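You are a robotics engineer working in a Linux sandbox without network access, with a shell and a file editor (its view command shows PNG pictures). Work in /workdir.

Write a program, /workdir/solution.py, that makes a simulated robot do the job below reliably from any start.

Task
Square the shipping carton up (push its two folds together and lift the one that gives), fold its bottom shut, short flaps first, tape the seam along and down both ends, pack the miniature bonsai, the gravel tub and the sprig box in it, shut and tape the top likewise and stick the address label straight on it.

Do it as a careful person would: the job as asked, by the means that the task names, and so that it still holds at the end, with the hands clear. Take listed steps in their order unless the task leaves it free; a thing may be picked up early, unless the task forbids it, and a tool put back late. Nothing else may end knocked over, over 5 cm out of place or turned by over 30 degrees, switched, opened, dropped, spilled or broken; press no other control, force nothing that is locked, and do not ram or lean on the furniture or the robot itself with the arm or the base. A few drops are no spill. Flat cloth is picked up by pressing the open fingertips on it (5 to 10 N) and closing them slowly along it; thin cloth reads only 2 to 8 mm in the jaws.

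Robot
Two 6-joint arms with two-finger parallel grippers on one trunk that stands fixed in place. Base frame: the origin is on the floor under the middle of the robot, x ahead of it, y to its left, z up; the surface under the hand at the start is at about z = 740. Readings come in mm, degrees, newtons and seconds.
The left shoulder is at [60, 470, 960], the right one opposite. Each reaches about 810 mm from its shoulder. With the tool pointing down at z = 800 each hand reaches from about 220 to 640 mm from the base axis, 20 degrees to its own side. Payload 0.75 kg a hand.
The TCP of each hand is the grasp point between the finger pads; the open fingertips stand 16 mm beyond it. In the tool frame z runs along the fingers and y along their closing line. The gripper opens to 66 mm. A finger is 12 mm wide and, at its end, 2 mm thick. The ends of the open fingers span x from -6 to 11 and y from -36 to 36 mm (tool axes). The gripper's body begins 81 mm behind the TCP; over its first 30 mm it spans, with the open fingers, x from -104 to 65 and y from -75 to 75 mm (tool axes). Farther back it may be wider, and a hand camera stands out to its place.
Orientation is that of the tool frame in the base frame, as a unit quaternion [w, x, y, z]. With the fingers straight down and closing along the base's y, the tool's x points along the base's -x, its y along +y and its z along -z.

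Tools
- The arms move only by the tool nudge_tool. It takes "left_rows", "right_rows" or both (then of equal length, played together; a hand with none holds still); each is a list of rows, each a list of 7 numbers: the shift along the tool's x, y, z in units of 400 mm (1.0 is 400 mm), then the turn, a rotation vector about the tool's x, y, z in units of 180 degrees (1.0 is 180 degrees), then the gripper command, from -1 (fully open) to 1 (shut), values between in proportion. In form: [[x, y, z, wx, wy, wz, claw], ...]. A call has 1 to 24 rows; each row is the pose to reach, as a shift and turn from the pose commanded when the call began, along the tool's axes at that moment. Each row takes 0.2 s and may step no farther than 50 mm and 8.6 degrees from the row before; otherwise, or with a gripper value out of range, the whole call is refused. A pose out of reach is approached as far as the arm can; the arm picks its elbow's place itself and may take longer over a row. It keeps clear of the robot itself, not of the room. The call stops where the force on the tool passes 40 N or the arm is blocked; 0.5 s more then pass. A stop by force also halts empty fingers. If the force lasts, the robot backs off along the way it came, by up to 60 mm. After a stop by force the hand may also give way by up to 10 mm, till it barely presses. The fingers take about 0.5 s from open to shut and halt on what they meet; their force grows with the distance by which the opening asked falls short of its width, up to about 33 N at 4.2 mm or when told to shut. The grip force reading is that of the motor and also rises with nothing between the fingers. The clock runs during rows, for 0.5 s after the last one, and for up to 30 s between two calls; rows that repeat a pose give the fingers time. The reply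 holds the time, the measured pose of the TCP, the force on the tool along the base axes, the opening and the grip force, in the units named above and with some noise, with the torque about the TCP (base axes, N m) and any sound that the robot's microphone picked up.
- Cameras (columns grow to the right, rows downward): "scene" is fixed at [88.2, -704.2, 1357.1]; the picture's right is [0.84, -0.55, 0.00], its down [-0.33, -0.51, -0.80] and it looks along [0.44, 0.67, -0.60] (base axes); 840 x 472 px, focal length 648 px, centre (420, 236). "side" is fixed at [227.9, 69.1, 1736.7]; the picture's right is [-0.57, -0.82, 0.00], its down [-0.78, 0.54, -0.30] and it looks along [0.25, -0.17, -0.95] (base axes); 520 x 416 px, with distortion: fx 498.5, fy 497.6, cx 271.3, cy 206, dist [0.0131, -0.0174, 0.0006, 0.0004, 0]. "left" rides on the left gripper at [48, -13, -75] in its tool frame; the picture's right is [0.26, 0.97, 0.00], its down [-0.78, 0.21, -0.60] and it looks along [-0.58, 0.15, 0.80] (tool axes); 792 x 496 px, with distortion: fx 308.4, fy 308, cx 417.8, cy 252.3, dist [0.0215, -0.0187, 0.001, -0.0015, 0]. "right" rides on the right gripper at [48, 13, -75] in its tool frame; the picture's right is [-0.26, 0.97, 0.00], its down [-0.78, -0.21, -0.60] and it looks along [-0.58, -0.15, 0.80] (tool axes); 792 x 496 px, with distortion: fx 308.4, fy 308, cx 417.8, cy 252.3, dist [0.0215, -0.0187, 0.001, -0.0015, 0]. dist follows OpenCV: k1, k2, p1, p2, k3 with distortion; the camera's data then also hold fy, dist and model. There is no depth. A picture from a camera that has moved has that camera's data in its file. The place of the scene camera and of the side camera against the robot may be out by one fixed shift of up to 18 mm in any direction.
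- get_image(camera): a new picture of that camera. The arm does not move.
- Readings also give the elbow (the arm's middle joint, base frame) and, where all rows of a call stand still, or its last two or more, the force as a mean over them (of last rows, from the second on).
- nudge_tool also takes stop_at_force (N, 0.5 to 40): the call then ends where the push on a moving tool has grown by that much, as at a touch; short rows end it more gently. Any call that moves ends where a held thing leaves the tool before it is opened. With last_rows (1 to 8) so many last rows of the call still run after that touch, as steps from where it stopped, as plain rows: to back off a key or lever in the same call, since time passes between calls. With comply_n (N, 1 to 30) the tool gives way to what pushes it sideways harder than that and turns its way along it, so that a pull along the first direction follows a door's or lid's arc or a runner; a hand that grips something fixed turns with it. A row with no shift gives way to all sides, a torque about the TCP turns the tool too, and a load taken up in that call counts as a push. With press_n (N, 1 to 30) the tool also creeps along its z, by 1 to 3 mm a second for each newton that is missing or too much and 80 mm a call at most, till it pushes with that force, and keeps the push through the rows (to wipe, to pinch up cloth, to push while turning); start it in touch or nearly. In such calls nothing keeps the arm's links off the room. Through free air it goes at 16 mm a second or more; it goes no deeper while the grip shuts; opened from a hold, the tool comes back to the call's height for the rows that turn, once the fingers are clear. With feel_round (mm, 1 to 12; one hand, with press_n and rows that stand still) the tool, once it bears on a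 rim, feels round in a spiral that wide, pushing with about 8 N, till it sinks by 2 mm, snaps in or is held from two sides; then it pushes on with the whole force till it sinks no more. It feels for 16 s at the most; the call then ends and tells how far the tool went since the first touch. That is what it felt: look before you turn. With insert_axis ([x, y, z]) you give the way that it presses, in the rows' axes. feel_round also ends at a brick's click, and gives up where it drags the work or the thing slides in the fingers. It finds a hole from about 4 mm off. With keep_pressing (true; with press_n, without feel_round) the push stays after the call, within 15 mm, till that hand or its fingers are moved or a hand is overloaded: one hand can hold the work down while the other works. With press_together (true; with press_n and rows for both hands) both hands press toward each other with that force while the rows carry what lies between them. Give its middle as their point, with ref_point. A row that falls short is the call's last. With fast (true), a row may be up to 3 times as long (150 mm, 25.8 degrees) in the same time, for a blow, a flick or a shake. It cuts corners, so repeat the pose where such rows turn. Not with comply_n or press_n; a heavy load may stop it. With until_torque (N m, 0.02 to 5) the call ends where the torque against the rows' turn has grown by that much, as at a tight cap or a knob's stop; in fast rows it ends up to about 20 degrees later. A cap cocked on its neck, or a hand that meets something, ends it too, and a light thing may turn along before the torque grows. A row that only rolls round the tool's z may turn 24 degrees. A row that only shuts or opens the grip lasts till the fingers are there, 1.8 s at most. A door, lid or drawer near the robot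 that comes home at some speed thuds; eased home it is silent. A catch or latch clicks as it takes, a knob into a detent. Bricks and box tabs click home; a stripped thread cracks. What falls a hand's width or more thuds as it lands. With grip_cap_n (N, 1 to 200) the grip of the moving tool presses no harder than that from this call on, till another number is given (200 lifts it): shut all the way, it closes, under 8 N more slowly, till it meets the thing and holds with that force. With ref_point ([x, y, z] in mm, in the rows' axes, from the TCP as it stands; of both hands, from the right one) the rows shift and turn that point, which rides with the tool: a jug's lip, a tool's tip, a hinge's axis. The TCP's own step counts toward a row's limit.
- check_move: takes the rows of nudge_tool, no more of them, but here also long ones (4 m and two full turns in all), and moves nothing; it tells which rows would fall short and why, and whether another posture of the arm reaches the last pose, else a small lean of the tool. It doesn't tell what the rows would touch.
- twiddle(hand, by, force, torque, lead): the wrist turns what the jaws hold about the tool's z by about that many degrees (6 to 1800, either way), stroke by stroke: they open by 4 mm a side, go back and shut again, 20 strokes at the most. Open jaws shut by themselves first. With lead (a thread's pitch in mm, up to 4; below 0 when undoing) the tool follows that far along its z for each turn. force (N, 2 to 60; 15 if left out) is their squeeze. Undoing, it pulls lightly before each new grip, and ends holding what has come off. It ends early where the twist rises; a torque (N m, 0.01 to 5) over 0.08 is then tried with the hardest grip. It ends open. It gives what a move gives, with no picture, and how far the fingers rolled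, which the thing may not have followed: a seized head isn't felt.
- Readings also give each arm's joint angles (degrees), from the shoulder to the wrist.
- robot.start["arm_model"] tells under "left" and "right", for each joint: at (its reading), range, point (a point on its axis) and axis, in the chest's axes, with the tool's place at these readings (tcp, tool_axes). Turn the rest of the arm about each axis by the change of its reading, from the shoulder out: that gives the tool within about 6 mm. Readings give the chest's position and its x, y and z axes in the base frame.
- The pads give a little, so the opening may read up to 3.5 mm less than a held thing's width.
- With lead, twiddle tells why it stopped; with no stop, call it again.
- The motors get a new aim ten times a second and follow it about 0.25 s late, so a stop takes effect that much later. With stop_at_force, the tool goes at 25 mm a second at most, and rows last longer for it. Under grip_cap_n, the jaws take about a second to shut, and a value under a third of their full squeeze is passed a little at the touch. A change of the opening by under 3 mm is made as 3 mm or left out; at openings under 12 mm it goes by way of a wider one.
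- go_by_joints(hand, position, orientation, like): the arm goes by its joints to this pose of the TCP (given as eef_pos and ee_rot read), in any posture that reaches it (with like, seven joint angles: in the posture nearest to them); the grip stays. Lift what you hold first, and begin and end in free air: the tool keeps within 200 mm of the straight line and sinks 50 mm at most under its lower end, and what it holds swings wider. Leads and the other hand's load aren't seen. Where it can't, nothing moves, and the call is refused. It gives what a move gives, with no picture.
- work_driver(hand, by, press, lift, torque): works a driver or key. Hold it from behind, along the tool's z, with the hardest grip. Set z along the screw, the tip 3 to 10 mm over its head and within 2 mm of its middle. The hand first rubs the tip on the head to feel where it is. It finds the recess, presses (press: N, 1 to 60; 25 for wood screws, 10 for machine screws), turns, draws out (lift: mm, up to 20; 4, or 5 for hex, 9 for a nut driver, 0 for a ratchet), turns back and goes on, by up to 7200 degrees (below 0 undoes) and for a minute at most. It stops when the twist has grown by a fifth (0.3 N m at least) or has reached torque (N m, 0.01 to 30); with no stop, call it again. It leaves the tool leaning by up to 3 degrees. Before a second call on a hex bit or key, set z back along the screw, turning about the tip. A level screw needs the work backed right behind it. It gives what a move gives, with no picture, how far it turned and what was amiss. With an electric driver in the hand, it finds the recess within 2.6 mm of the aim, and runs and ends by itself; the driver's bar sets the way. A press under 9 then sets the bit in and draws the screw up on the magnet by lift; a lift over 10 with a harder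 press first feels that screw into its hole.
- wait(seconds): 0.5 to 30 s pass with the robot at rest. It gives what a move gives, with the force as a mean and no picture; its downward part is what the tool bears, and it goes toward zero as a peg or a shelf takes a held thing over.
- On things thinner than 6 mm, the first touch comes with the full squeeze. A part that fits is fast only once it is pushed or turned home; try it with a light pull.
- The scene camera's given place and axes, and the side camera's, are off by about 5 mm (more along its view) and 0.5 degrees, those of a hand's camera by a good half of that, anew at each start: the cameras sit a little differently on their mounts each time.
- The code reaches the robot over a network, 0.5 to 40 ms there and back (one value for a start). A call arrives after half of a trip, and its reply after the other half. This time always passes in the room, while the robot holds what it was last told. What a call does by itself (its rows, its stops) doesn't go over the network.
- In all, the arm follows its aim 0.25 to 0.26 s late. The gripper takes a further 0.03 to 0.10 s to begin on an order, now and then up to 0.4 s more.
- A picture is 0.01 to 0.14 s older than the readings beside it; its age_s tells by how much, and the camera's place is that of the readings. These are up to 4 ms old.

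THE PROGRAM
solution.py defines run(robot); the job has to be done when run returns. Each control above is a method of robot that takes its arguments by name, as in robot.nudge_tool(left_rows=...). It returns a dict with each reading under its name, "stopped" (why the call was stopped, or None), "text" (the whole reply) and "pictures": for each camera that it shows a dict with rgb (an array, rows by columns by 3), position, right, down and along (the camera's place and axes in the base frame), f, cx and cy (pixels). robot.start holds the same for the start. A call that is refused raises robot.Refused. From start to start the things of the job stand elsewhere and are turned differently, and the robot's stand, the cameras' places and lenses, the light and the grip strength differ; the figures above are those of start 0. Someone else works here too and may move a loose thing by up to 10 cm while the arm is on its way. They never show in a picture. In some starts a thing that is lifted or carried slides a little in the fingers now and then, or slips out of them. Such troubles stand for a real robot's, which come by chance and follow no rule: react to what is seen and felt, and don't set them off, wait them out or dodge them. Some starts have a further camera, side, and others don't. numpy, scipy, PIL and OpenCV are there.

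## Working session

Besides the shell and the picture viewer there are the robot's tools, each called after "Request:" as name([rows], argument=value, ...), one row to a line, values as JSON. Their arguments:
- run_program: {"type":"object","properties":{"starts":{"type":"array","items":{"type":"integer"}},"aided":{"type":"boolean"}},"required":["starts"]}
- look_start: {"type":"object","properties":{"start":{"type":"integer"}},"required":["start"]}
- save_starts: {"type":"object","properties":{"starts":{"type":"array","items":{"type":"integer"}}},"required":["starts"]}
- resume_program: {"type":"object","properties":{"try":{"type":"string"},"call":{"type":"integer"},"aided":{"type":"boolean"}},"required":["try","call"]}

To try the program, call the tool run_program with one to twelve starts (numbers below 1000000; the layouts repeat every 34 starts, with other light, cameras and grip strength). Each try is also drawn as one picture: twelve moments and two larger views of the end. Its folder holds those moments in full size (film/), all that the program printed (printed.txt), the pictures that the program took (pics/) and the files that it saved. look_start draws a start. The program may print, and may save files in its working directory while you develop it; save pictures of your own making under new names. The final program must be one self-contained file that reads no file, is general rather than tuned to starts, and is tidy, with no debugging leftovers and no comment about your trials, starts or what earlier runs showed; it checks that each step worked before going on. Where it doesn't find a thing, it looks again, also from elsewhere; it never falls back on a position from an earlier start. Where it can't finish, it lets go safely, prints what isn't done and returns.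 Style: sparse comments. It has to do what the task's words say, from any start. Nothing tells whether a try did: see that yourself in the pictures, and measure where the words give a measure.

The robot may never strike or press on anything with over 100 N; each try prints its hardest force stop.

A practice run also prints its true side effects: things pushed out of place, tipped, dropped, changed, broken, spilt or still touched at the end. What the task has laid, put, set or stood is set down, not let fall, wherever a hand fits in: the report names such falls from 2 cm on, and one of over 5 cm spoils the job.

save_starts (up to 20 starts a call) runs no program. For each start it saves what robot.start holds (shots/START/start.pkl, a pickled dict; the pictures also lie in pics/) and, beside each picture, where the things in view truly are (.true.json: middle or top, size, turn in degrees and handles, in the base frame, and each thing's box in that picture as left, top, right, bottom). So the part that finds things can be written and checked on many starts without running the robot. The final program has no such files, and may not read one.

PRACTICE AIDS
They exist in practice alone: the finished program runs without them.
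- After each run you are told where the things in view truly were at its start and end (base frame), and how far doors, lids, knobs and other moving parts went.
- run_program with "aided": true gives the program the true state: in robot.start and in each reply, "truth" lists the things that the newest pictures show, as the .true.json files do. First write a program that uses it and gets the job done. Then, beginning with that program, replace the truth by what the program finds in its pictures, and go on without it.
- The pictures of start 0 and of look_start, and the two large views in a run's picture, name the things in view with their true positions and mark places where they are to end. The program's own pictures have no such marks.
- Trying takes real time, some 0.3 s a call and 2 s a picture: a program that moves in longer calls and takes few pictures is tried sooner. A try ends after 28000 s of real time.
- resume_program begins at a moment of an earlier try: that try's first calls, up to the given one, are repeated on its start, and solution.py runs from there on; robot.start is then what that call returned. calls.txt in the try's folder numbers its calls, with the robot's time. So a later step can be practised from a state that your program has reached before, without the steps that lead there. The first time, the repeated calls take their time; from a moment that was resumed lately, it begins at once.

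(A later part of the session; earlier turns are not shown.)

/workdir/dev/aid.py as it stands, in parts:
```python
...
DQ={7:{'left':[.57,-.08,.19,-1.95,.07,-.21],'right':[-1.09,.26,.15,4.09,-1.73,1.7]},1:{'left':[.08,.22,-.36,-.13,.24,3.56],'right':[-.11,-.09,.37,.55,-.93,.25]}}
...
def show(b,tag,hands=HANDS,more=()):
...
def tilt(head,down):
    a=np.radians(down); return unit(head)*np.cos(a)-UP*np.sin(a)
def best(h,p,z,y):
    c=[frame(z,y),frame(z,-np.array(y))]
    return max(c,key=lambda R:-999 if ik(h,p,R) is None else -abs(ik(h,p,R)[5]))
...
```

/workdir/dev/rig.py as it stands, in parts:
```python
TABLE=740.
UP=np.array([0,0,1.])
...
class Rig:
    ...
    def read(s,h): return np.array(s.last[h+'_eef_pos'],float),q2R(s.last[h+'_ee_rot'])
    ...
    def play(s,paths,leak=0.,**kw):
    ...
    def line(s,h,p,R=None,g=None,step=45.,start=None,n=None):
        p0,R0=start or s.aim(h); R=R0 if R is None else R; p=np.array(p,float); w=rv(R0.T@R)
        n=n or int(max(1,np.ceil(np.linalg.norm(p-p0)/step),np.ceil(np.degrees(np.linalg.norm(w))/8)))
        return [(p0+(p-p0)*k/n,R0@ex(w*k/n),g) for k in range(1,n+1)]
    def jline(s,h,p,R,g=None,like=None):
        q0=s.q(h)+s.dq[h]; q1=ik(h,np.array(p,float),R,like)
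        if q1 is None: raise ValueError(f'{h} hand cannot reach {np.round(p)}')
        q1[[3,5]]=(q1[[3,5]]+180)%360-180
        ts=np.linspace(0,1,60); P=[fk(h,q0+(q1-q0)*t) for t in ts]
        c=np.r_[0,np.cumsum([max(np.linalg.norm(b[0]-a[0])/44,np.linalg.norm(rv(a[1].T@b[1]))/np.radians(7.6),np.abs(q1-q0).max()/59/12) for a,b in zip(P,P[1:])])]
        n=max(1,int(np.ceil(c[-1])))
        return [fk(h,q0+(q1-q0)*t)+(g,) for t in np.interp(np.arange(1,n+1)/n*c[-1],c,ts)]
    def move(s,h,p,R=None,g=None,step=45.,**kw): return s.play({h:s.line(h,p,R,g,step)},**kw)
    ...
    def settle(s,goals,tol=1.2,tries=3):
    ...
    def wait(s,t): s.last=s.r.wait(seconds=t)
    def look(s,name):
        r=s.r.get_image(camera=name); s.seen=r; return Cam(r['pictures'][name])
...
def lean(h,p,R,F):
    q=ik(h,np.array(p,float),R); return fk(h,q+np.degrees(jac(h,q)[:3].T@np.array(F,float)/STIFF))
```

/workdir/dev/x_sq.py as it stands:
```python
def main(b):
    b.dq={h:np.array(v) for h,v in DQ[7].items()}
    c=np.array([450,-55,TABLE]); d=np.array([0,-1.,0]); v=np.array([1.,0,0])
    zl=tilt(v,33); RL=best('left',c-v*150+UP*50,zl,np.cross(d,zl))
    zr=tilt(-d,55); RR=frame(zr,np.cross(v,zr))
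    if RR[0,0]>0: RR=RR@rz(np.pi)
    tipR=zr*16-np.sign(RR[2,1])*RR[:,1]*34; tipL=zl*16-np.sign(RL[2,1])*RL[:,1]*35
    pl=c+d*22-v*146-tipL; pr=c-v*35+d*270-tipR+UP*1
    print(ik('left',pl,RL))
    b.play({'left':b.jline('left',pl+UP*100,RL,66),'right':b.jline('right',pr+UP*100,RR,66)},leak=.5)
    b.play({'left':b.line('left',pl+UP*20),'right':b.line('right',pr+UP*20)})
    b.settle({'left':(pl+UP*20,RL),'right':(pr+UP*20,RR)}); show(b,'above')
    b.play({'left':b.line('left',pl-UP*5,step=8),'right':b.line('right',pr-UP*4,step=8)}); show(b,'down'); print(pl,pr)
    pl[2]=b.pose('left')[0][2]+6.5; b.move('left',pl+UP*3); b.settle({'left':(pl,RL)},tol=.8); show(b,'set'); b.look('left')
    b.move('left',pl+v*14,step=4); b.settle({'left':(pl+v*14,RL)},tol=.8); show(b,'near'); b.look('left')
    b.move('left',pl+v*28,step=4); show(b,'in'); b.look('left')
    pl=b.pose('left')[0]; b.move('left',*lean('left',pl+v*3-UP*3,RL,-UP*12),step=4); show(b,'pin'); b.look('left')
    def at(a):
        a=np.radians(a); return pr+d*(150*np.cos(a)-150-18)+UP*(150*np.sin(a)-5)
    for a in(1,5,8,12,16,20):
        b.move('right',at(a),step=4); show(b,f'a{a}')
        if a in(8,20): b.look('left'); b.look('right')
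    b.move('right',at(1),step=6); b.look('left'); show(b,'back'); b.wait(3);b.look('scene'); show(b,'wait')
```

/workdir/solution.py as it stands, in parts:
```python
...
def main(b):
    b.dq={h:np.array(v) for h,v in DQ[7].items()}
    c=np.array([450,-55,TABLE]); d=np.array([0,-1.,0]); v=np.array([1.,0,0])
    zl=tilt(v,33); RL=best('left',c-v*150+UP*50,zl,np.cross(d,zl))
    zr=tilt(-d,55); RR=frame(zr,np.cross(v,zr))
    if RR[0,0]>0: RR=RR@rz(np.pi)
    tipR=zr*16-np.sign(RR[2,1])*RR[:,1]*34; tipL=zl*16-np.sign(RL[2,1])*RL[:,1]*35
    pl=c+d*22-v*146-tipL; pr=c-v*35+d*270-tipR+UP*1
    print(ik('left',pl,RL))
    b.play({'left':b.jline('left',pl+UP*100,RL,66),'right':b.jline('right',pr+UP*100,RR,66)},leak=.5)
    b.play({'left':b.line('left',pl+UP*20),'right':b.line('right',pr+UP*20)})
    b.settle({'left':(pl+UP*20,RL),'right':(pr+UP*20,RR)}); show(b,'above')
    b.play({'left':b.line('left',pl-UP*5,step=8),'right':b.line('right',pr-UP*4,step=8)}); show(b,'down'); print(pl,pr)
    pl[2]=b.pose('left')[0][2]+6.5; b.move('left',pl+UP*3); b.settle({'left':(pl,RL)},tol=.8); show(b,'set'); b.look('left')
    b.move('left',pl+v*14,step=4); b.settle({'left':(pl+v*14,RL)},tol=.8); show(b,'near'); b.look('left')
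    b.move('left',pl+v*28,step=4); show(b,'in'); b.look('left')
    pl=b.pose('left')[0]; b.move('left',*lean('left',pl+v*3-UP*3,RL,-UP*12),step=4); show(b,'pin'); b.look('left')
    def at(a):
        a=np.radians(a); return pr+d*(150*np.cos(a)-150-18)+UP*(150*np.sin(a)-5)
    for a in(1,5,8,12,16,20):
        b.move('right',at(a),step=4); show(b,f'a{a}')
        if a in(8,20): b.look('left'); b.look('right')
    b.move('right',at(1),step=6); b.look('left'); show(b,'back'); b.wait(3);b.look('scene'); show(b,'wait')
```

```bash
cd /workdir && ./last | cut -c1-200;  ./mo left,right,scene 5 340 - 3:13
```

```text
/workdir/runs/020_start7
[ 81.4  63.5  57.2 -64.   67.3  22.9]
above #5 l:[309. -75. 795.] e[0. 0. 0.] F[-0. -2. -4.] o66 r:[ 413. -308.  792.] e[0. 0. 0.] F[-3. -1.  2.] o66 | kw178 lw2 C[450 -55 742] y-90 t0 
down #6 l:[310. -79. 788.] e[ 0. -2. 15.] F[-2.  7.  2.] o66 r:[ 416. -308.  772.] e[ 1. -2.  3.] F[-1. -0.  2.] o66 | kw178 lw2 C[450 -55 742] y-90 t0 
[309.6 -77.  778.1] [ 415.  -306.3  773.6]
set #10 l:[310. -77. 797.] e[0. 0. 0.] F[-0. -1. -1.] o66 r:[ 417. -308.  772.] e[ 2. -1.  2.] F[-2. -0.  2.] o66 | kw178 lw2 C[450 -55 742] y-90 t0 
near #14 l:[324. -77. 795.] e[0. 0. 0.] F[-1.  9.  1.] o66 r:[ 417. -307.  772.] e[ 2. -1.  2.] F[-2. -1.  1.] o66 | kw178 lw2 C[450 -55 742] y-90 t0 
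in #16 l:[339. -76. 794.] e[ 1.  1. -0.] F[-2.  9.  2.] o66 r:[ 417. -307.  772.] e[ 2. -1.  2.] F[-1. -0.  1.] o66 | kw178 lw2 C[450 -55 742] y-90 t0 
pin #18 l:[338. -77. 788.] e[  2. -15.  33.] F[-5.  4. 20.] o64 r:[ 417. -307.  772.] e[ 2. -1.  2.] F[-2. -0.  1.] o66 | kw178 lw2 C[450 -55 742] y-90 t0 
a1 #20 l:[338. -77. 788.] e[  2. -15.  33.] F[-4.  3. 19.] o64 r:[ 415. -292.  772.] e[-0. -4.  1.] F[-3. -1.  1.] o66 | kw178 lw2 C[450 -55 742] y-90 t0 
a5 #21 l:[338. -77. 788.] e[  2. -15.  33.] F[-5.  4. 20.] o63 r:[ 413. -292.  774.] e[-2. -5. -8.] F[-1. -0. -6.] o66 | kw178 lw2 C[450 -55 742] y-90 t0 
a8 #22 l:[338. -77. 788.] e[  2. -15.  33.] F[-4.  3. 19.] o64 r:[ 415. -292.  783.] e[-0. -5. -6.] F[ 1. -1. -2.] o66 | kw178 lw2 C[450 -55 742] y-90 t0 
a12 #25 l:[338. -77. 788.] e[  2. -15.  33.] F[-4.  3. 19.] o63 r:[ 417. -289.  796.] e[ 2. -3. -4.] F[ 2.  1. -3.] o66 | kw178 lw2 rw2 C[450 -55 742] y-90 t0 
a16 #26 l:[338. -77. 788.] e[  2. -15.  33.] F[-4.  3. 19.] o63 r:[ 415. -287.  805.] e[ 0. -4. -5.] F[ 1. -0. -3.] o66 | kw178 lw2 rw2 C[450 -55 742] y-90 t0 
a20 #27 l:[338. -77. 788.] e[  2. -15.  33.] F[-3.  3. 20.] o63 r:[ 414. -284.  814.] e[-1. -4. -6.] F[-0. -1. -2.] o66 | kw178 lw2 rw2 C[450 -55 742] y-90 t0 
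back #31 l:[338. -77. 790.] e[  2. -16.  35.] F[-5.  5. 22.] o63 r:[ 417. -287.  779.] e[2. 1. 8.] F[-7. -2. 14.] o65 | kw178 lw2 C[450 -55 744] y-90 t1 
wait #33 l:[338. -78. 790.] e[  2. -16.  35.] F[-4.  4. 22.] o63 r:[ 417. -287.  779.] e[2. 1. 8.] F[-6. -2. 11.] o65 | kw178 lw2 C[450 -55 744] y-90 t1 
/workdir/runs/020_start7 10 (424, 1700, 3)
```

View /workdir/tmp/m.png

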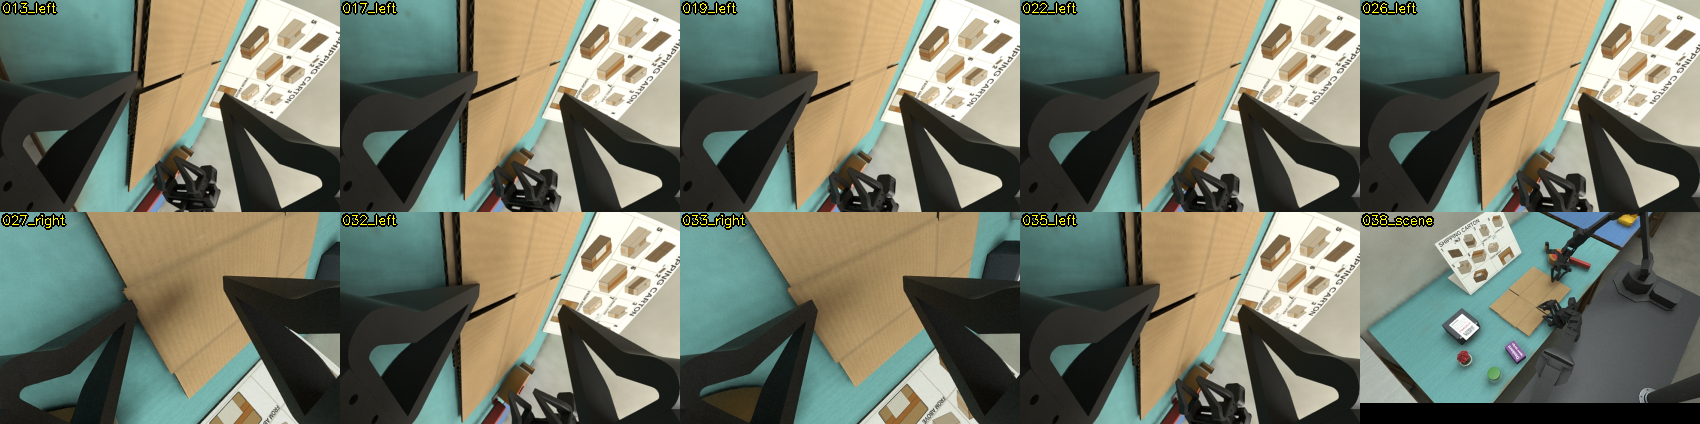

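```bash
cd /workdir && python3 - <<'E'
s=open('dev/x_sq.py').read()
s=s.replace("b.line('left',pl-UP*5,step=8)","b.line('left',*lean('left',pl,RL,-UP*10),step=8)")
s=s.replace("b.move('left',pl+UP*3); b.settle({'left':(pl,RL)},tol=.8)","b.move('left',pl+UP*8,RL); b.settle({'left':(pl,RL)},tol=.8,tries=6)")
s=s.replace("b.settle({'left':(pl+v*14,RL)},tol=.8)","b.settle({'left':(pl+v*14,RL)},tol=.8,tries=6)").replace("v*14","v*11").replace("pl+v*28","pl+v*25")
open('dev/x_sq.py','w').write(s)
E
./mk dev/x_sq.py
```

```text
(no output)
```

Request:
run_program(starts=[7], aided=true)

```text
start 7: the program ran to its end; ended at 36 s after 40 calls; force stops 0; side effects: post carton left bottom is still touched; post carton back bottom is still touched; picture: runs/021_start7/film.png
truly, at the start (base frame, mm): shipping carton middle [450.0, -55.0, 742.0], turned -90.0 degrees; miniature bonsai middle [456.0, 315.0, 783.0], turned -162.0 degrees; shipping carton inside top [400.0, -55.0, 818.0], turned -90.0 degrees; gravel tub middle [312.0, 283.0, 771.0], turned 174.0 degrees; sprig box middle [315.0, 152.0, 757.0], turned -12.0 degrees; address label middle [555.0, 220.0, 815.0], turned -90.0 degrees; shipping carton front bottom flap middle [356.0, -55.0, 742.0], turned to 0.0 degrees (shut 90.0, open 0.0); shipping carton left bottom flap middle [360.0, -20.0, 748.0], turned to 0.0 degrees (shut 90.0, open 0.0); shipping carton back bottom flap middle [356.0, -205.0, 751.0], turned to 0.0 degrees (shut 90.0, open 0.0); shipping carton left wall middle [450.0, -20.0, 748.0], turned to 2.0 degrees (shut 90.0, open 0.0); shipping carton back wall middle [450.0, -205.0, 751.0], turned to 178.0 degrees (shut 90.0, open 0.0); label feeder middle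 [581.0, 220.0, 777.0], turned -90.0 degrees; shipping carton left top flap middle [540.0, -20.0, 748.0], turned to 0.0 degrees (shut 90.0, open 0.0); shipping carton front top flap middle [544.0, -55.0, 742.0], turned to 0.0 degrees (shut 90.0, open 0.0); shipping carton back top flap middle [544.0, -205.0, 751.0], turned to 0.0 degrees (shut 90.0, open 0.0); red tape gun middle [464.0, -456.0, 769.0], turned 10.0 degrees
truly, at the end (base frame, mm): shipping carton middle [471.0, -54.0, 746.0], turned -90.0 degrees; miniature bonsai middle [456.0, 315.0, 783.0], turned -162.0 degrees; shipping carton inside top [422.0, -56.0, 822.0], turned -90.0 degrees; gravel tub middle [312.0, 283.0, 771.0], turned 174.0 degrees; sprig box middle [315.0, 152.0, 757.0], turned -12.0 degrees; address label middle [555.0, 220.0, 815.0], turned -90.0 degrees; shipping carton front bottom flap middle [377.0, -53.0, 745.0], turned to -0.1 degrees (shut 90.0, open 0.0); shipping carton left bottom flap middle [381.0, -19.0, 753.0], turned to 0.6 degrees (shut 90.0, open 0.0); shipping carton right bottom flap middle [381.0, -238.0, 742.0], turned to 0.0 degrees (shut 90.0, open 0.0); shipping carton right wall middle [471.0, -239.0, 742.0], turned to 2.0 degrees (shut 90.0, open 0.0); shipping carton back bottom flap middle [377.0, -204.0, 749.0], turned to 0.4 degrees (shut 90.0, open 0.0); shipping carton back wall middle [471.0, -204.0, 749.0], turned to 178.0 degrees (shut 90.0, open 0.0); shipping carton left wall middle [471.0, -19.0, 753.0], turned to 2.0 degrees (shut 90.0, open 0.0); red tape gun middle [464.0, -456.0, 769.0], turned 10.0 degrees; shipping carton back top flap middle [565.0, -204.0, 749.0], turned to 0.0 degrees (shut 90.0, open 0.0); shipping carton front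 top flap middle [565.0, -54.0, 746.0], turned to 0.4 degrees (shut 90.0, open 0.0)
truly, parts that move: shipping carton front bottom flap turns from 90 (shut) to 0 (open) degrees: 0 at the start, -0.1 to 0 on the way, -0.1 at the end; shipping carton left bottom flap turns from 90 (shut) to 0 (open) degrees: 0 at the start, -2.7 to 0.6 on the way, 0.6 at the end; shipping carton back bottom flap turns from 90 (shut) to 0 (open) degrees: 0 at the start, 0 to 0.4 on the way, 0.4 at the end; shipping carton left wall turns from 90 (shut) to 0 (open) degrees: 2 at the start, 2 to 2.1 on the way, 2 at the end; shipping carton back wall turns from 90 (shut) to 0 (open) degrees: 178 at the start, 177.9 to 178 on the way, 178 at the end; shipping carton left top flap turns from 90 (shut) to 0 (open) degrees: 0 at the start, 0 to 0 on the way, 0 at the end; shipping carton front top flap turns from 90 (shut) to 0 (open) degrees: 0 at the start, 0 to 0.4 on the way, 0.4 at the end; shipping carton back top flap turns from 90 (shut) to 0 (open) degrees: 0 at the start, 0 to 0 on the way, 0 at the end
```

```bash
cd /workdir && ./last | cut -c1-200;  ./mo left 4 400 180,40,560,320 1:9
```

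```text
/workdir/runs/021_start7
[ 78.4  64.7  54.6 -64.5  65.6  20.3]
above #5 l:[339. -75. 791.] e[0. 0. 0.] F[  2. -10.  -4.] o66 r:[ 416. -306.  793.] e[0. 0. 0.] F[-0.  1.  1.] o66 | kw178 lw2 C[450 -55 742] y-90 t0 
down #6 l:[340. -76. 788.] e[  5. -11.  41.] F[-5.  8. 18.] o64 r:[ 414. -307.  771.] e[-1. -1.  1.] F[-2. -1.  5.] o66 | kw178 lw2 C[452 -57 742] y-90 t0 
[339.6 -77.  778.1] [ 415.  -306.3  773.6]
set #13 l:[339. -76. 794.] e[0. 0. 0.] F[-1.  3.  2.] o66 r:[ 414. -307.  771.] e[-1. -1.  1.] F[-2. -2.  6.] o65 | kw178 lb-1 lw2 C[450 -56 745] y-90 t2 
near #21 l:[352. -76. 793.] e[0. 0. 0.] F[ 1. -4. -2.] o66 r:[ 414. -307.  771.] e[-1. -1.  1.] F[-4. -1.  8.] o65 | kw178 lw2 C[462 -56 745] y-90 t2 
in #23 l:[360. -75. 797.] e[-4.  2.  2.] F[-1.  4. -1.] o66 r:[ 414. -307.  771.] e[-1. -1.  1.] F[-2. -2.  8.] o65 | kw178 lb-2 lw2 C[471 -56 746] y-90 t2 
pin #25 l:[361. -73. 789.] e[  3. -12.  33.] F[ 0. -1.  9.] o65 r:[ 414. -307.  771.] e[-1. -1.  1.] F[-3. -1.  5.] o65 | kw178 lw2 C[471 -54 742] y-90 t0 
a1 #27 l:[361. -73. 789.] e[  3. -12.  33.] F[ 2. -3.  8.] o65 r:[ 415. -307.  770.] e[ -0. -19.  -1.] F[-10. -11.  16.] o66 | kw178 lw2 C[471 -54 742] y-90 t0 
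a5 #28 l:[360. -73. 789.] e[  3. -12.  33.] F[-1. -1.  8.] o65 r:[ 410. -293.  773.] e[-5. -5. -9.] F[-0. -0. -4.] o66 | kw178 lw2 C[471 -54 742] y-90 t0 
a8 #29 l:[360. -73. 789.] e[  3. -12.  33.] F[-0. -0.  9.] o65 r:[ 411. -292.  781.] e[-4. -5. -8.] F[ 0.  0. -3.] o66 | kw178 lw2 C[471 -54 742] y-90 t0 
a12 #32 l:[360. -73. 789.] e[  3. -12.  33.] F[-0. -1.  9.] o65 r:[ 411. -291.  791.] e[-4. -6. -9.] F[ 1. -0. -3.] o66 | kw178 lw2 rw2 C[471 -54 742] y-90 t0 
a16 #33 l:[360. -73. 789.] e[  3. -12.  33.] F[-0. -1. 10.] o65 r:[ 411. -289.  800.] e[-4. -6. -9.] F[-1.  0. -2.] o66 | kw178 lw2 rw2 C[471 -54 742] y-90 t0 
a20 #34 l:[360. -73. 789.] e[  3. -12.  33.] F[-0. -1.  9.] o64 r:[ 411. -285.  810.] e[-5. -6. -9.] F[-1. -0. -3.] o66 | kw178 lw2 rw2 C[471 -54 742] y-90 t0 
back #38 l:[360. -73. 792.] e[  3. -12.  36.] F[-2. -0. 12.] o64 r:[ 415. -288.  777.] e[-0. -0.  6.] F[-4. -2. 11.] o65 | kw178 lw2 rw2 C[471 -54 746] y-90 t2 
wait #40 l:[360. -73. 792.] e[  3. -12.  36.] F[-2.  1. 13.] o64 r:[ 415. -288.  777.] e[-0. -0.  5.] F[-4. -2. 11.] o65 | kw178 lw2 rw2 C[471 -54 746] y-90 t2 
/workdir/runs/021_start7 7 (588, 1600, 3)
```

View /workdir/tmp/m.png

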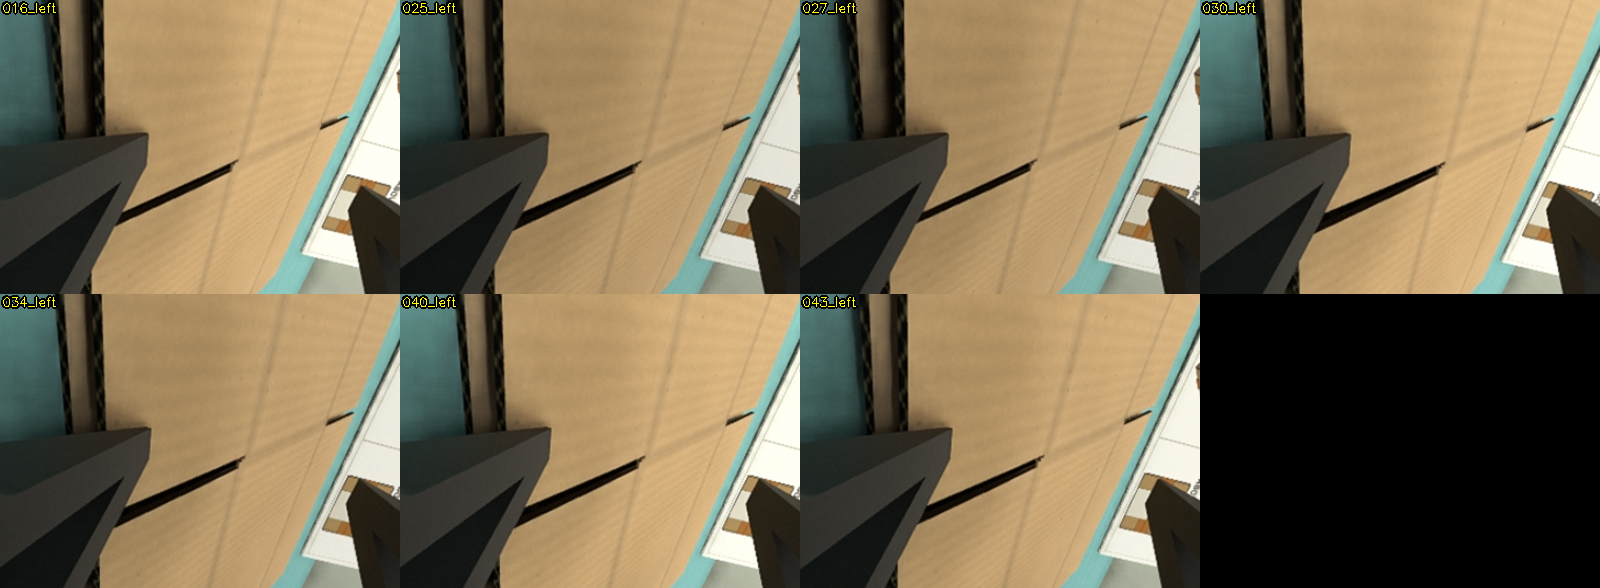

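```bash
cd /workdir && sed -i 's/v\*116/v*146/; s/-UP\*12),step=4/-UP*6),step=4/' dev/x_sq.py && ./mk dev/x_sq.py
```

```text
(no output)
```

Request:
run_program(starts=[7], aided=true)

```text
start 7: the program ran to its end; ended at 35 s after 40 calls; force stops 0; side effects: post carton left bottom is still touched; picture: runs/022_start7/film.png
truly, at the start (base frame, mm): shipping carton middle [450.0, -55.0, 742.0], turned -90.0 degrees; miniature bonsai middle [456.0, 315.0, 783.0], turned -162.0 degrees; shipping carton inside top [400.0, -55.0, 818.0], turned -90.0 degrees; gravel tub middle [312.0, 283.0, 771.0], turned 174.0 degrees; sprig box middle [315.0, 152.0, 757.0], turned -12.0 degrees; address label middle [555.0, 220.0, 815.0], turned -90.0 degrees; shipping carton front bottom flap middle [356.0, -55.0, 742.0], turned to 0.0 degrees (shut 90.0, open 0.0); shipping carton left bottom flap middle [360.0, -20.0, 748.0], turned to 0.0 degrees (shut 90.0, open 0.0); shipping carton back bottom flap middle [356.0, -205.0, 751.0], turned to 0.0 degrees (shut 90.0, open 0.0); shipping carton left wall middle [450.0, -20.0, 748.0], turned to 2.0 degrees (shut 90.0, open 0.0); shipping carton back wall middle [450.0, -205.0, 751.0], turned to 178.0 degrees (shut 90.0, open 0.0); label feeder middle [581.0, 220.0, 777.0], turned -90.0 degrees; shipping carton left top flap middle [540.0, -20.0, 748.0], turned to 0.0 degrees (shut 90.0, open 0.0); shipping carton front top flap middle [544.0, -55.0, 742.0], turned to 0.0 degrees (shut 90.0, open 0.0); shipping carton back top flap middle [544.0, -205.0, 751.0], turned to 0.0 degrees (shut 90.0, open 0.0); red tape gun middle [464.0, -456.0, 769.0], turned 10.0 degrees
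truly, at the end (base frame, mm): shipping carton middle [454.0, -50.0, 742.0], turned -88.0 degrees; miniature bonsai middle [456.0, 315.0, 783.0], turned -162.0 degrees; shipping carton inside top [404.0, -51.0, 819.0], turned -88.0 degrees; gravel tub middle [312.0, 283.0, 771.0], turned 174.0 degrees; sprig box middle [315.0, 152.0, 757.0], turned -12.0 degrees; address label middle [555.0, 220.0, 815.0], turned -90.0 degrees; shipping carton front bottom flap middle [360.0, -53.0, 742.0], turned to -0.1 degrees (shut 90.0, open 0.0); shipping carton left bottom flap middle [363.0, -17.0, 748.0], turned to 0.5 degrees (shut 90.0, open 0.0); shipping carton right bottom flap middle [369.0, -237.0, 744.0], turned to -0.0 degrees (shut 90.0, open 0.0); shipping carton right wall middle [459.0, -235.0, 744.0], turned to 2.0 degrees (shut 90.0, open 0.0); shipping carton back bottom flap middle [364.0, -202.0, 751.0], turned to 0.0 degrees (shut 90.0, open 0.0); shipping carton back wall middle [458.0, -200.0, 751.0], turned to 178.0 degrees (shut 90.0, open 0.0); shipping carton left wall middle [453.0, -15.0, 748.0], turned to 2.0 degrees (shut 90.0, open 0.0); shipping carton right top flap middle [549.0, -232.0, 744.0], turned to 0.0 degrees (shut 90.0, open 0.0); shipping carton back top flap middle [552.0, -197.0, 751.0], turned to 0.0 degrees (shut 90.0, open 0.0); red tape gun middle [464.0, -456.0, 769.0], turned 10.0 degrees
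truly, parts that move: shipping carton front bottom flap turns from 90 (shut) to 0 (open) degrees: 0 at the start, -0.2 to 0 on the way, -0.1 at the end; shipping carton left bottom flap turns from 90 (shut) to 0 (open) degrees: 0 at the start, 0 to 0.7 on the way, 0.5 at the end; shipping carton back bottom flap turns from 90 (shut) to 0 (open) degrees: 0 at the start, 0 to 0 on the way, 0 at the end; shipping carton left wall turns from 90 (shut) to 0 (open) degrees: 2 at the start, 2 to 2 on the way, 2 at the end; shipping carton back wall turns from 90 (shut) to 0 (open) degrees: 178 at the start, 178 to 178 on the way, 178 at the end; shipping carton left top flap turns from 90 (shut) to 0 (open) degrees: 0 at the start, 0 to 0 on the way, 0 at the end; shipping carton front top flap turns from 90 (shut) to 0 (open) degrees: 0 at the start, 0 to 0 on the way, 0 at the end; shipping carton back top flap turns from 90 (shut) to 0 (open) degrees: 0 at the start, 0 to 0 on the way, 0 at the end
```

```bash
cd /workdir && ./last | cut -c1-200;  ./mo left 4 400 180,40,560,320 1:9
```

```text
/workdir/runs/022_start7
[ 81.4  63.5  57.2 -64.   67.3  22.9]
above #5 l:[309. -76. 794.] e[0. 0. 0.] F[-0. -6. -3.] o66 r:[ 414. -308.  791.] e[0. 0. 0.] F[ 2. -0. -2.] o66 | kw178 lw2 C[450 -55 742] y-90 t0 
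  ! left hand out of reach, approached as far as the arm can: row 5 (row 5: the arm would meet the robot's body; short by 8.0 mm and 0.0 degrees)
down #6 l:[309. -75. 786.] e[0. 0. 0.] F[-1.  4.  3.] o66 r:[ 414. -308.  774.] e[0. 0. 0.] F[-3.  1.  2.] o66 | kw178 lw2 C[450 -55 742] y-90 t0 
[309.6 -77.  778.1] [ 415.  -306.3  773.6]
set #13 l:[309. -78. 793.] e[0. 0. 0.] F[-0.  4.  0.] o66 r:[ 414. -308.  774.] e[0. 0. 0.] F[-2. -1.  1.] o66 | kw178 lw2 C[450 -55 742] y-90 t0 
near #21 l:[321. -76. 790.] e[0. 0. 0.] F[ 1. -6. -1.] o66 r:[ 415. -308.  774.] e[1. 0. 0.] F[-2. -0.  2.] o66 | kw178 lw2 C[450 -55 742] y-90 t0 
in #23 l:[331. -76. 793.] e[-4.  1.  0.] F[-0.  7.  1.] o66 r:[ 415. -307.  774.] e[1. 1. 0.] F[-1.  0.  1.] o66 | kw178 lw2 C[451 -55 742] y-90 t0 
pin #25 l:[330. -77. 790.] e[-1. -7. 18.] F[-1. -3.  8.] o65 r:[ 415. -307.  774.] e[1. 1. 0.] F[-1.  0.  1.] o66 | kw178 lw2 C[451 -55 742] y-90 t0 
a1 #27 l:[330. -77. 790.] e[-1. -7. 18.] F[-1. -4.  8.] o65 r:[ 415. -291.  771.] e[-0. -3.  0.] F[-5. -2.  1.] o66 | kw178 lw2 C[451 -55 742] y-90 t0 
a5 #28 l:[330. -77. 789.] e[-1. -7. 17.] F[-1. -3.  8.] o65 r:[ 413. -291.  772.] e[-2. -4. -9.] F[ 1. -2. -5.] o66 | kw178 lw2 C[451 -55 742] y-90 t0 
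a8 #29 l:[329. -76. 789.] e[-2. -7. 18.] F[-1. -2. 11.] o65 r:[ 413. -291.  779.] e[ -2.  -4. -11.] F[-0. -0. -7.] o66 | kw178 lw2 C[451 -55 752] y-90 t4 
a12 #32 l:[330. -76. 790.] e[-2. -7. 18.] F[-3. -1. 10.] o64 r:[ 415. -291.  790.] e[-0. -5. -9.] F[ 2. -1. -6.] o66 | kw178 lw2 rw2 C[449 -53 770] y-89 t12 
a16 #33 l:[329. -76. 791.] e[-3. -7. 19.] F[-4.  0. 12.] o64 r:[ 414. -290.  800.] e[ -1.  -7. -10.] F[ 0. -3. -6.] o66 | kw178 lw2 rw2 C[446 -52 785] y-89 t19 
a20 #34 l:[329. -76. 791.] e[-3. -7. 19.] F[-3. -0. 12.] o64 r:[ 414. -290.  809.] e[ -1. -10. -11.] F[ 1. -4. -5.] o66 | kw178 lw2 rw2 C[440 -51 801] y-88 t27 
back #38 l:[333. -75. 790.] e[ 2. -5. 18.] F[1. 3. 7.] o65 r:[ 418. -288.  773.] e[3. 0. 2.] F[ 1. -1.  2.] o66 | kw178 lw2 rw2 C[454 -50 742] y-88 t0 
wait #40 l:[333. -75. 790.] e[ 2. -5. 18.] F[0. 2. 8.] o65 r:[ 418. -288.  773.] e[3. 0. 2.] F[ 0. -0.  2.] o66 | kw178 lw2 rw2 C[454 -50 742] y-88 t0 
/workdir/runs/022_start7 7 (588, 1600, 3)
```

View /workdir/tmp/m.png

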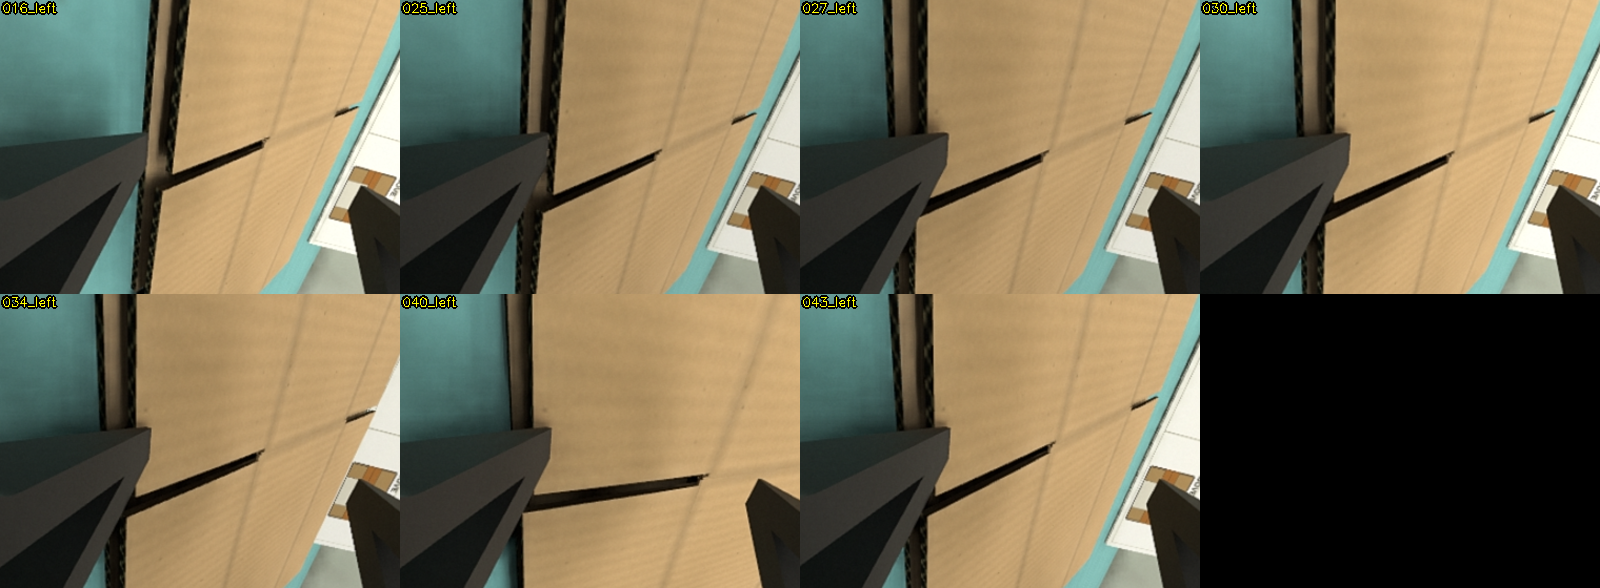

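```bash
cd /workdir; cat > dev/x_sq.py <<'E'
def main(b):
    b.dq={h:np.array(v) for h,v in DQ[7].items()}
    c=np.array([450,-55,TABLE]); d=np.array([0,-1.,0]); v=np.array([1.,0,0])
    zl=tilt(d,60); RL=best('left',c+UP*20,zl,v)
    zr=tilt(v,45); RR=best('right',c+d*135-v*150+UP*50,zr,np.cross(d,zr))
    tipR=zr*16-np.sign(RR[2,1])*RR[:,1]*35; tipL=zl*16
    pl=c-d*40-tipL+UP*12; pr=c+d*135-v*146-tipR
    b.play({'left':b.jline('left',pl+UP*100,RL,40),'right':b.jline('right',pr+UP*100,RR,66)},leak=.5)
    b.play({'left':b.line('left',pl+UP*20),'right':b.line('right',pr+UP*20)})
    b.settle({'left':(pl+UP*20,RL),'right':(pr+UP*20,RR)}); show(b,'above')
    b.play({'left':b.line('left',*lean('left',pl,RL,-UP*6),step=8),'right':b.line('right',*lean('right',pr,RR,-UP*4),step=8)}); show(b,'down'); print(pl,pr)
    b.move('right',pr+v*21-UP*2,RR,step=4); show(b,'in'); b.look('right')
    def at(a):
        a=np.radians(a); return c+d*135-v*(55.7+68*np.cos(a))+UP*(4+68*np.sin(a))-tipR
    for top in(20,45,90,120):
        for a in [a for a in(5,10,20,30,45,60,75,90,105,120) if a<=top]:
            b.move('right',at(a),step=5)
        b.look('right'); show(b,f'a{a}')
        b.play({'right':[(at(a),RR,None) for a in np.linspace(top,0,10)]}); b.look('right'); show(b,'back')
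    b.wait(5); b.look('scene'); show(b,'wait')
E
./mk dev/x_sq.py
```

```text
(no output)
```

Request:
run_program(starts=[7], aided=true)

```text
start 7: the program ran to its end; ended at 56 s after 48 calls; force stops 0; side effects: post carton left is still touched; post carton back bottom is still touched; picture: runs/023_start7/film.png
truly, at the start (base frame, mm): shipping carton middle [450.0, -55.0, 742.0], turned -90.0 degrees; miniature bonsai middle [456.0, 315.0, 783.0], turned -162.0 degrees; shipping carton inside top [400.0, -55.0, 818.0], turned -90.0 degrees; gravel tub middle [312.0, 283.0, 771.0], turned 174.0 degrees; sprig box middle [315.0, 152.0, 757.0], turned -12.0 degrees; address label middle [555.0, 220.0, 815.0], turned -90.0 degrees; shipping carton front bottom flap middle [356.0, -55.0, 742.0], turned to 0.0 degrees (shut 90.0, open 0.0); shipping carton left bottom flap middle [360.0, -20.0, 748.0], turned to 0.0 degrees (shut 90.0, open 0.0); shipping carton back bottom flap middle [356.0, -205.0, 751.0], turned to 0.0 degrees (shut 90.0, open 0.0); shipping carton left wall middle [450.0, -20.0, 748.0], turned to 2.0 degrees (shut 90.0, open 0.0); shipping carton back wall middle [450.0, -205.0, 751.0], turned to 178.0 degrees (shut 90.0, open 0.0); label feeder middle [581.0, 220.0, 777.0], turned -90.0 degrees; shipping carton left top flap middle [540.0, -20.0, 748.0], turned to 0.0 degrees (shut 90.0, open 0.0); shipping carton front top flap middle [544.0, -55.0, 742.0], turned to 0.0 degrees (shut 90.0, open 0.0); shipping carton back top flap middle [544.0, -205.0, 751.0], turned to 0.0 degrees (shut 90.0, open 0.0); red tape gun middle [464.0, -456.0, 769.0], turned 10.0 degrees
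truly, at the end (base frame, mm): shipping carton middle [453.0, -59.0, 742.0], turned -90.0 degrees; miniature bonsai middle [456.0, 315.0, 783.0], turned -162.0 degrees; shipping carton inside top [404.0, -58.0, 818.0], turned -90.0 degrees; gravel tub middle [312.0, 283.0, 771.0], turned 174.0 degrees; sprig box middle [315.0, 152.0, 757.0], turned -12.0 degrees; address label middle [555.0, 220.0, 815.0], turned -90.0 degrees; shipping carton left wall middle [453.0, -23.0, 748.0], turned to 2.0 degrees (shut 90.0, open 0.0); shipping carton back bottom flap middle [359.0, -208.0, 751.0], turned to 0.5 degrees (shut 90.0, open 0.0); shipping carton right bottom flap middle [363.0, -243.0, 744.0], turned to -0.1 degrees (shut 90.0, open 0.0); shipping carton left bottom flap middle [363.0, -23.0, 748.0], turned to 0.0 degrees (shut 90.0, open 0.0); shipping carton left top flap middle [543.0, -24.0, 748.0], turned to 0.0 degrees (shut 90.0, open 0.0); shipping carton front bottom flap middle [360.0, -58.0, 742.0], turned to 0.0 degrees (shut 90.0, open 0.0); shipping carton front top flap middle [547.0, -59.0, 742.0], turned to 0.0 degrees (shut 90.0, open 0.0); shipping carton back wall middle [453.0, -208.0, 751.0], turned to 178.0 degrees (shut 90.0, open 0.0); shipping carton back top flap middle [547.0, -209.0, 751.0], turned to 0.0 degrees (shut 90.0, open 0.0); label feeder middle [581.0, 220.0, 777.0], turned -90.0 degrees
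truly, parts that move: shipping carton front bottom flap turns from 90 (shut) to 0 (open) degrees: 0 at the start, 0 to 0 on the way, 0 at the end; shipping carton left bottom flap turns from 90 (shut) to 0 (open) degrees: 0 at the start, 0 to 0 on the way, 0 at the end; shipping carton back bottom flap turns from 90 (shut) to 0 (open) degrees: 0 at the start, -1.8 to 0.5 on the way, 0.5 at the end; shipping carton left wall turns from 90 (shut) to 0 (open) degrees: 2 at the start, 2 to 2 on the way, 2 at the end; shipping carton back wall turns from 90 (shut) to 0 (open) degrees: 178 at the start, 178 to 178 on the way, 178 at the end; shipping carton left top flap turns from 90 (shut) to 0 (open) degrees: 0 at the start, 0 to 0 on the way, 0 at the end; shipping carton front top flap turns from 90 (shut) to 0 (open) degrees: 0 at the start, 0 to 0 on the way, 0 at the end; shipping carton back top flap turns from 90 (shut) to 0 (open) degrees: 0 at the start, 0 to 0 on the way, 0 at the end
```

```bash
cd /workdir && ./last | cut -c1-200;  ./mo right,scene 5 330 - 2:12
```

```text
/workdir/runs/023_start7
above #5 l:[446.  -5. 779.] e[0. 0. 0.] F[-3.  2. -1.] o40 r:[ 316. -192.  793.] e[0. 0. 0.] F[-0. -1. -0.] o66 | kw178 lw2 C[450 -55 742] y-90 t0 
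down #6 l:[448.  -7. 769.] e[ 5. -7. 22.] F[-7.  7. 10.] o40 r:[ 316. -194.  774.] e[ 1. -1.  4.] F[ 0. -2.  2.] o66 | kw178 lw2 C[451 -57 742] y-90 t0 
[450.   -7.  765.9] [ 317.4 -190.   776.1]
in #7 l:[448.  -7. 769.] e[ 5. -7. 22.] F[-5.  7. 10.] o40 r:[ 337. -189.  778.] e[-1.  1.  4.] F[-2. -2.  2.] o66 | kw178 lw2 C[452 -57 742] y-90 t0 
a20 #12 l:[449.  -7. 769.] e[ 6. -7. 22.] F[-6.  6. 10.] o40 r:[ 342. -191.  800.] e[-2. -1. -3.] F[ 0.  0. -3.] o66 | kb-1 kw178 lw2 C[452 -57 742] y-90 t0 
back #14 l:[449.  -7. 769.] e[ 6. -7. 22.] F[-5.  5.  8.] o40 r:[ 341. -191.  784.] e[ 1. -1.  5.] F[-3. -4.  5.] o66 | kw178 lw2 C[452 -57 742] y-90 t0 
a45 #20 l:[449.  -8. 769.] e[ 6. -8. 22.] F[-4.  5. 10.] o40 r:[ 355. -192.  824.] e[-4. -2. -4.] F[-0.  0. -3.] o66 | kw178 lw2 C[453 -58 742] y-90 t0 
back #22 l:[449.  -8. 769.] e[ 6. -8. 22.] F[-3.  5.  9.] o40 r:[ 342. -189.  787.] e[2. 1. 7.] F[1. 0. 2.] o66 | kw178 lw2 C[453 -58 742] y-90 t0 
a90 #31 l:[449.  -8. 769.] e[ 7. -8. 22.] F[-2.  3. 10.] o40 r:[ 404. -190.  850.] e[-4. -0.  2.] F[-2. -3.  1.] o66 | kw178 lw2 C[453 -58 742] y-90 t0 
back #33 l:[449.  -8. 769.] e[ 7. -8. 22.] F[-2.  3. 10.] o40 r:[ 343. -189.  786.] e[3. 1. 6.] F[ 0. -0.  2.] o66 | kw178 lw2 C[453 -58 742] y-90 t0 
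a120 #44 l:[450.  -8. 769.] e[ 7. -8. 22.] F[-3.  2.  9.] o40 r:[ 437. -190.  841.] e[-4. -0.  2.] F[-2. -2.  1.] o66 | kw178 lw2 C[453 -58 742] y-90 t0 
back #46 l:[450.  -8. 769.] e[ 7. -9. 22.] F[-3.  2.  9.] o40 r:[ 342. -188.  785.] e[3. 2. 6.] F[1. 0. 2.] o66 | kw178 lw2 C[453 -58 742] y-90 t0 
wait #48 l:[450.  -9. 769.] e[ 7. -9. 22.] F[-2.  2. 10.] o40 r:[ 342. -188.  785.] e[2. 2. 5.] F[1. 1. 2.] o66 | kw178 lw2 C[453 -59 742] y-90 t0 
/workdir/runs/023_start7 10 (412, 1650, 3)
```

View /workdir/tmp/m.png

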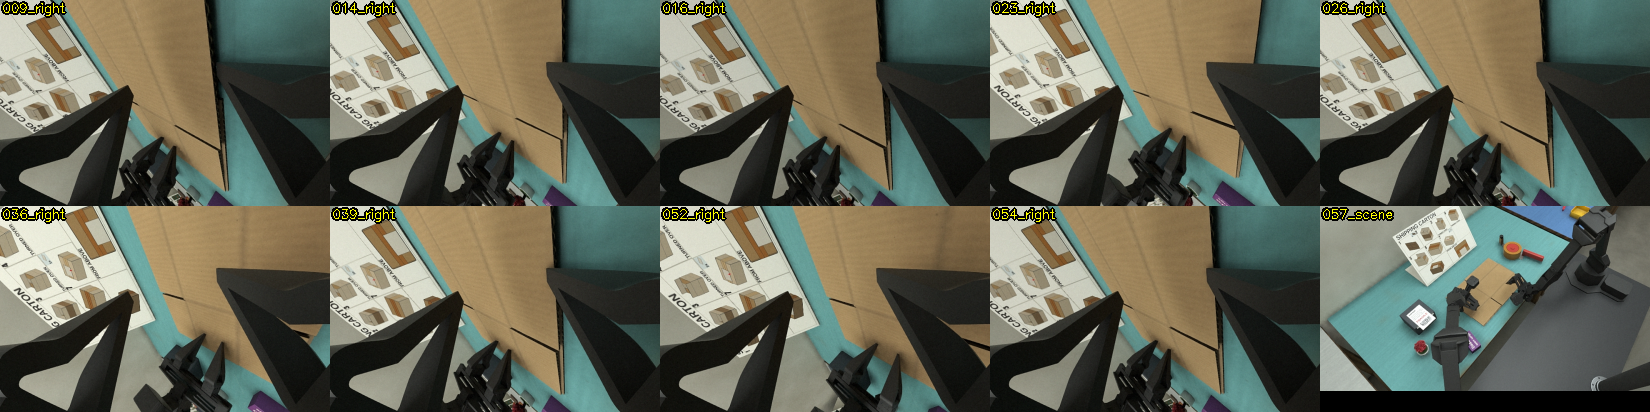

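```bash
cd /workdir && python3 - <<'E'
s=open('dev/x_sq.py').read()
s=s.replace("tilt(v,45)","tilt(v,33)").replace("d*135","d*150")
s=s[:s.index("    def at(a)")]+'''
    for dv,dz in((25,2),(30,5),(36,7),(42,10)):
        b.move('right',pr+v*dv+UP*dz,RR,step=4); show(b,'in')
    b.look('right')
    def at(a):
        a=np.radians(a); return c+d*150-v*(53+54*np.cos(a))+UP*(7+54*np.sin(a))-tipR
    for top in(20,45,90,120):
        for a in [a for a in(10,20,30,45,60,75,90,105,120) if a<=top]:
            b.move('right',at(a),step=5)
        b.look('right'); show(b,f'a{a}')
        b.play({'right':[(at(a),RR,None) for a in np.linspace(top,3,10)]}); b.look('right'); show(b,'back')
    b.wait(5); b.look('scene'); show(b,'wait')
'''
open('dev/x_sq.py','w').write(s)
E
./mk dev/x_sq.py
```

```text
(no output)
```

Request:
run_program(starts=[7], aided=true)

```text
start 7: the program ran to its end; ended at 52 s after 49 calls; force stops 0; side effects: none; picture: runs/024_start7/film.png
truly, at the start (base frame, mm): shipping carton middle [450.0, -55.0, 742.0], turned -90.0 degrees; miniature bonsai middle [456.0, 315.0, 783.0], turned -162.0 degrees; shipping carton inside top [400.0, -55.0, 818.0], turned -90.0 degrees; gravel tub middle [312.0, 283.0, 771.0], turned 174.0 degrees; sprig box middle [315.0, 152.0, 757.0], turned -12.0 degrees; address label middle [555.0, 220.0, 815.0], turned -90.0 degrees; shipping carton front bottom flap middle [356.0, -55.0, 742.0], turned to 0.0 degrees (shut 90.0, open 0.0); shipping carton left bottom flap middle [360.0, -20.0, 748.0], turned to 0.0 degrees (shut 90.0, open 0.0); shipping carton back bottom flap middle [356.0, -205.0, 751.0], turned to 0.0 degrees (shut 90.0, open 0.0); shipping carton left wall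 middle [450.0, -20.0, 748.0], turned to 2.0 degrees (shut 90.0, open 0.0); shipping carton back wall middle [450.0, -205.0, 751.0], turned to 178.0 degrees (shut 90.0, open 0.0); label feeder middle [581.0, 220.0, 777.0], turned -90.0 degrees; shipping carton left top flap middle [540.0, -20.0, 748.0], turned to 0.0 degrees (shut 90.0, open 0.0); shipping carton front top flap middle [544.0, -55.0, 742.0], turned to 0.0 degrees (shut 90.0, open 0.0); shipping carton back top flap middle [544.0, -205.0, 751.0], turned to 0.0 degrees (shut 90.0, open 0.0); red tape gun middle [464.0, -456.0, 769.0], turned 10.0 degrees
truly, at the end (base frame, mm): shipping carton middle [464.0, -49.0, 742.0], turned -85.0 degrees; miniature bonsai middle [456.0, 315.0, 783.0], turned -162.0 degrees; shipping carton inside top [415.0, -53.0, 819.0], turned -85.0 degrees; gravel tub middle [312.0, 283.0, 771.0], turned 174.0 degrees; sprig box middle [315.0, 152.0, 757.0], turned -12.0 degrees; address label middle [555.0, 220.0, 815.0], turned -90.0 degrees; shipping carton left wall middle [461.0, -14.0, 748.0], turned to 2.0 degrees (shut 90.0, open 0.0); shipping carton back bottom flap middle [385.0, -207.0, 751.0], turned to -0.6 degrees (shut 90.0, open 0.0); shipping carton right bottom flap middle [392.0, -241.0, 745.0], turned to 0.7 degrees (shut 90.0, open 0.0); shipping carton left bottom flap middle [372.0, -22.0, 748.0], turned to 0.0 degrees (shut 90.0, open 0.0); shipping carton front bottom flap middle [371.0, -57.0, 742.0], turned to -0.0 degrees (shut 90.0, open 0.0); shipping carton left top flap middle [551.0, -5.0, 748.0], turned to -0.0 degrees (shut 90.0, open 0.0); shipping carton front top flap middle [558.0, -40.0, 742.0], turned to 0.4 degrees (shut 90.0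, open 0.0); shipping carton back wall middle [478.0, -198.0, 751.0], turned to 178.0 degrees (shut 90.0, open 0.0); shipping carton back top flap middle [572.0, -189.0, 751.0], turned to 0.2 degrees (shut 90.0, open 0.0); label feeder middle [581.0, 220.0, 777.0], turned -90.0 degrees
truly, parts that move: shipping carton front bottom flap turns from 90 (shut) to 0 (open) degrees: 0 at the start, 0 to 0 on the way, -0 at the end; shipping carton left bottom flap turns from 90 (shut) to 0 (open) degrees: 0 at the start, 0 to 0 on the way, 0 at the end; shipping carton back bottom flap turns from 90 (shut) to 0 (open) degrees: 0 at the start, -6.7 to 0 on the way, -0.6 at the end; shipping carton left wall turns from 90 (shut) to 0 (open) degrees: 2 at the start, 2 to 2 on the way, 2 at the end; shipping carton back wall turns from 90 (shut) to 0 (open) degrees: 178 at the start, 178 to 178 on the way, 178 at the end; shipping carton left top flap turns from 90 (shut) to 0 (open) degrees: 0 at the start, -0.1 to 0 on the way, -0 at the end; shipping carton front top flap turns from 90 (shut) to 0 (open) degrees: 0 at the start, 0 to 0.4 on the way, 0.4 at the end; shipping carton back top flap turns from 90 (shut) to 0 (open) degrees: 0 at the start, 0 to 0.2 on the way, 0.2 at the end
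```

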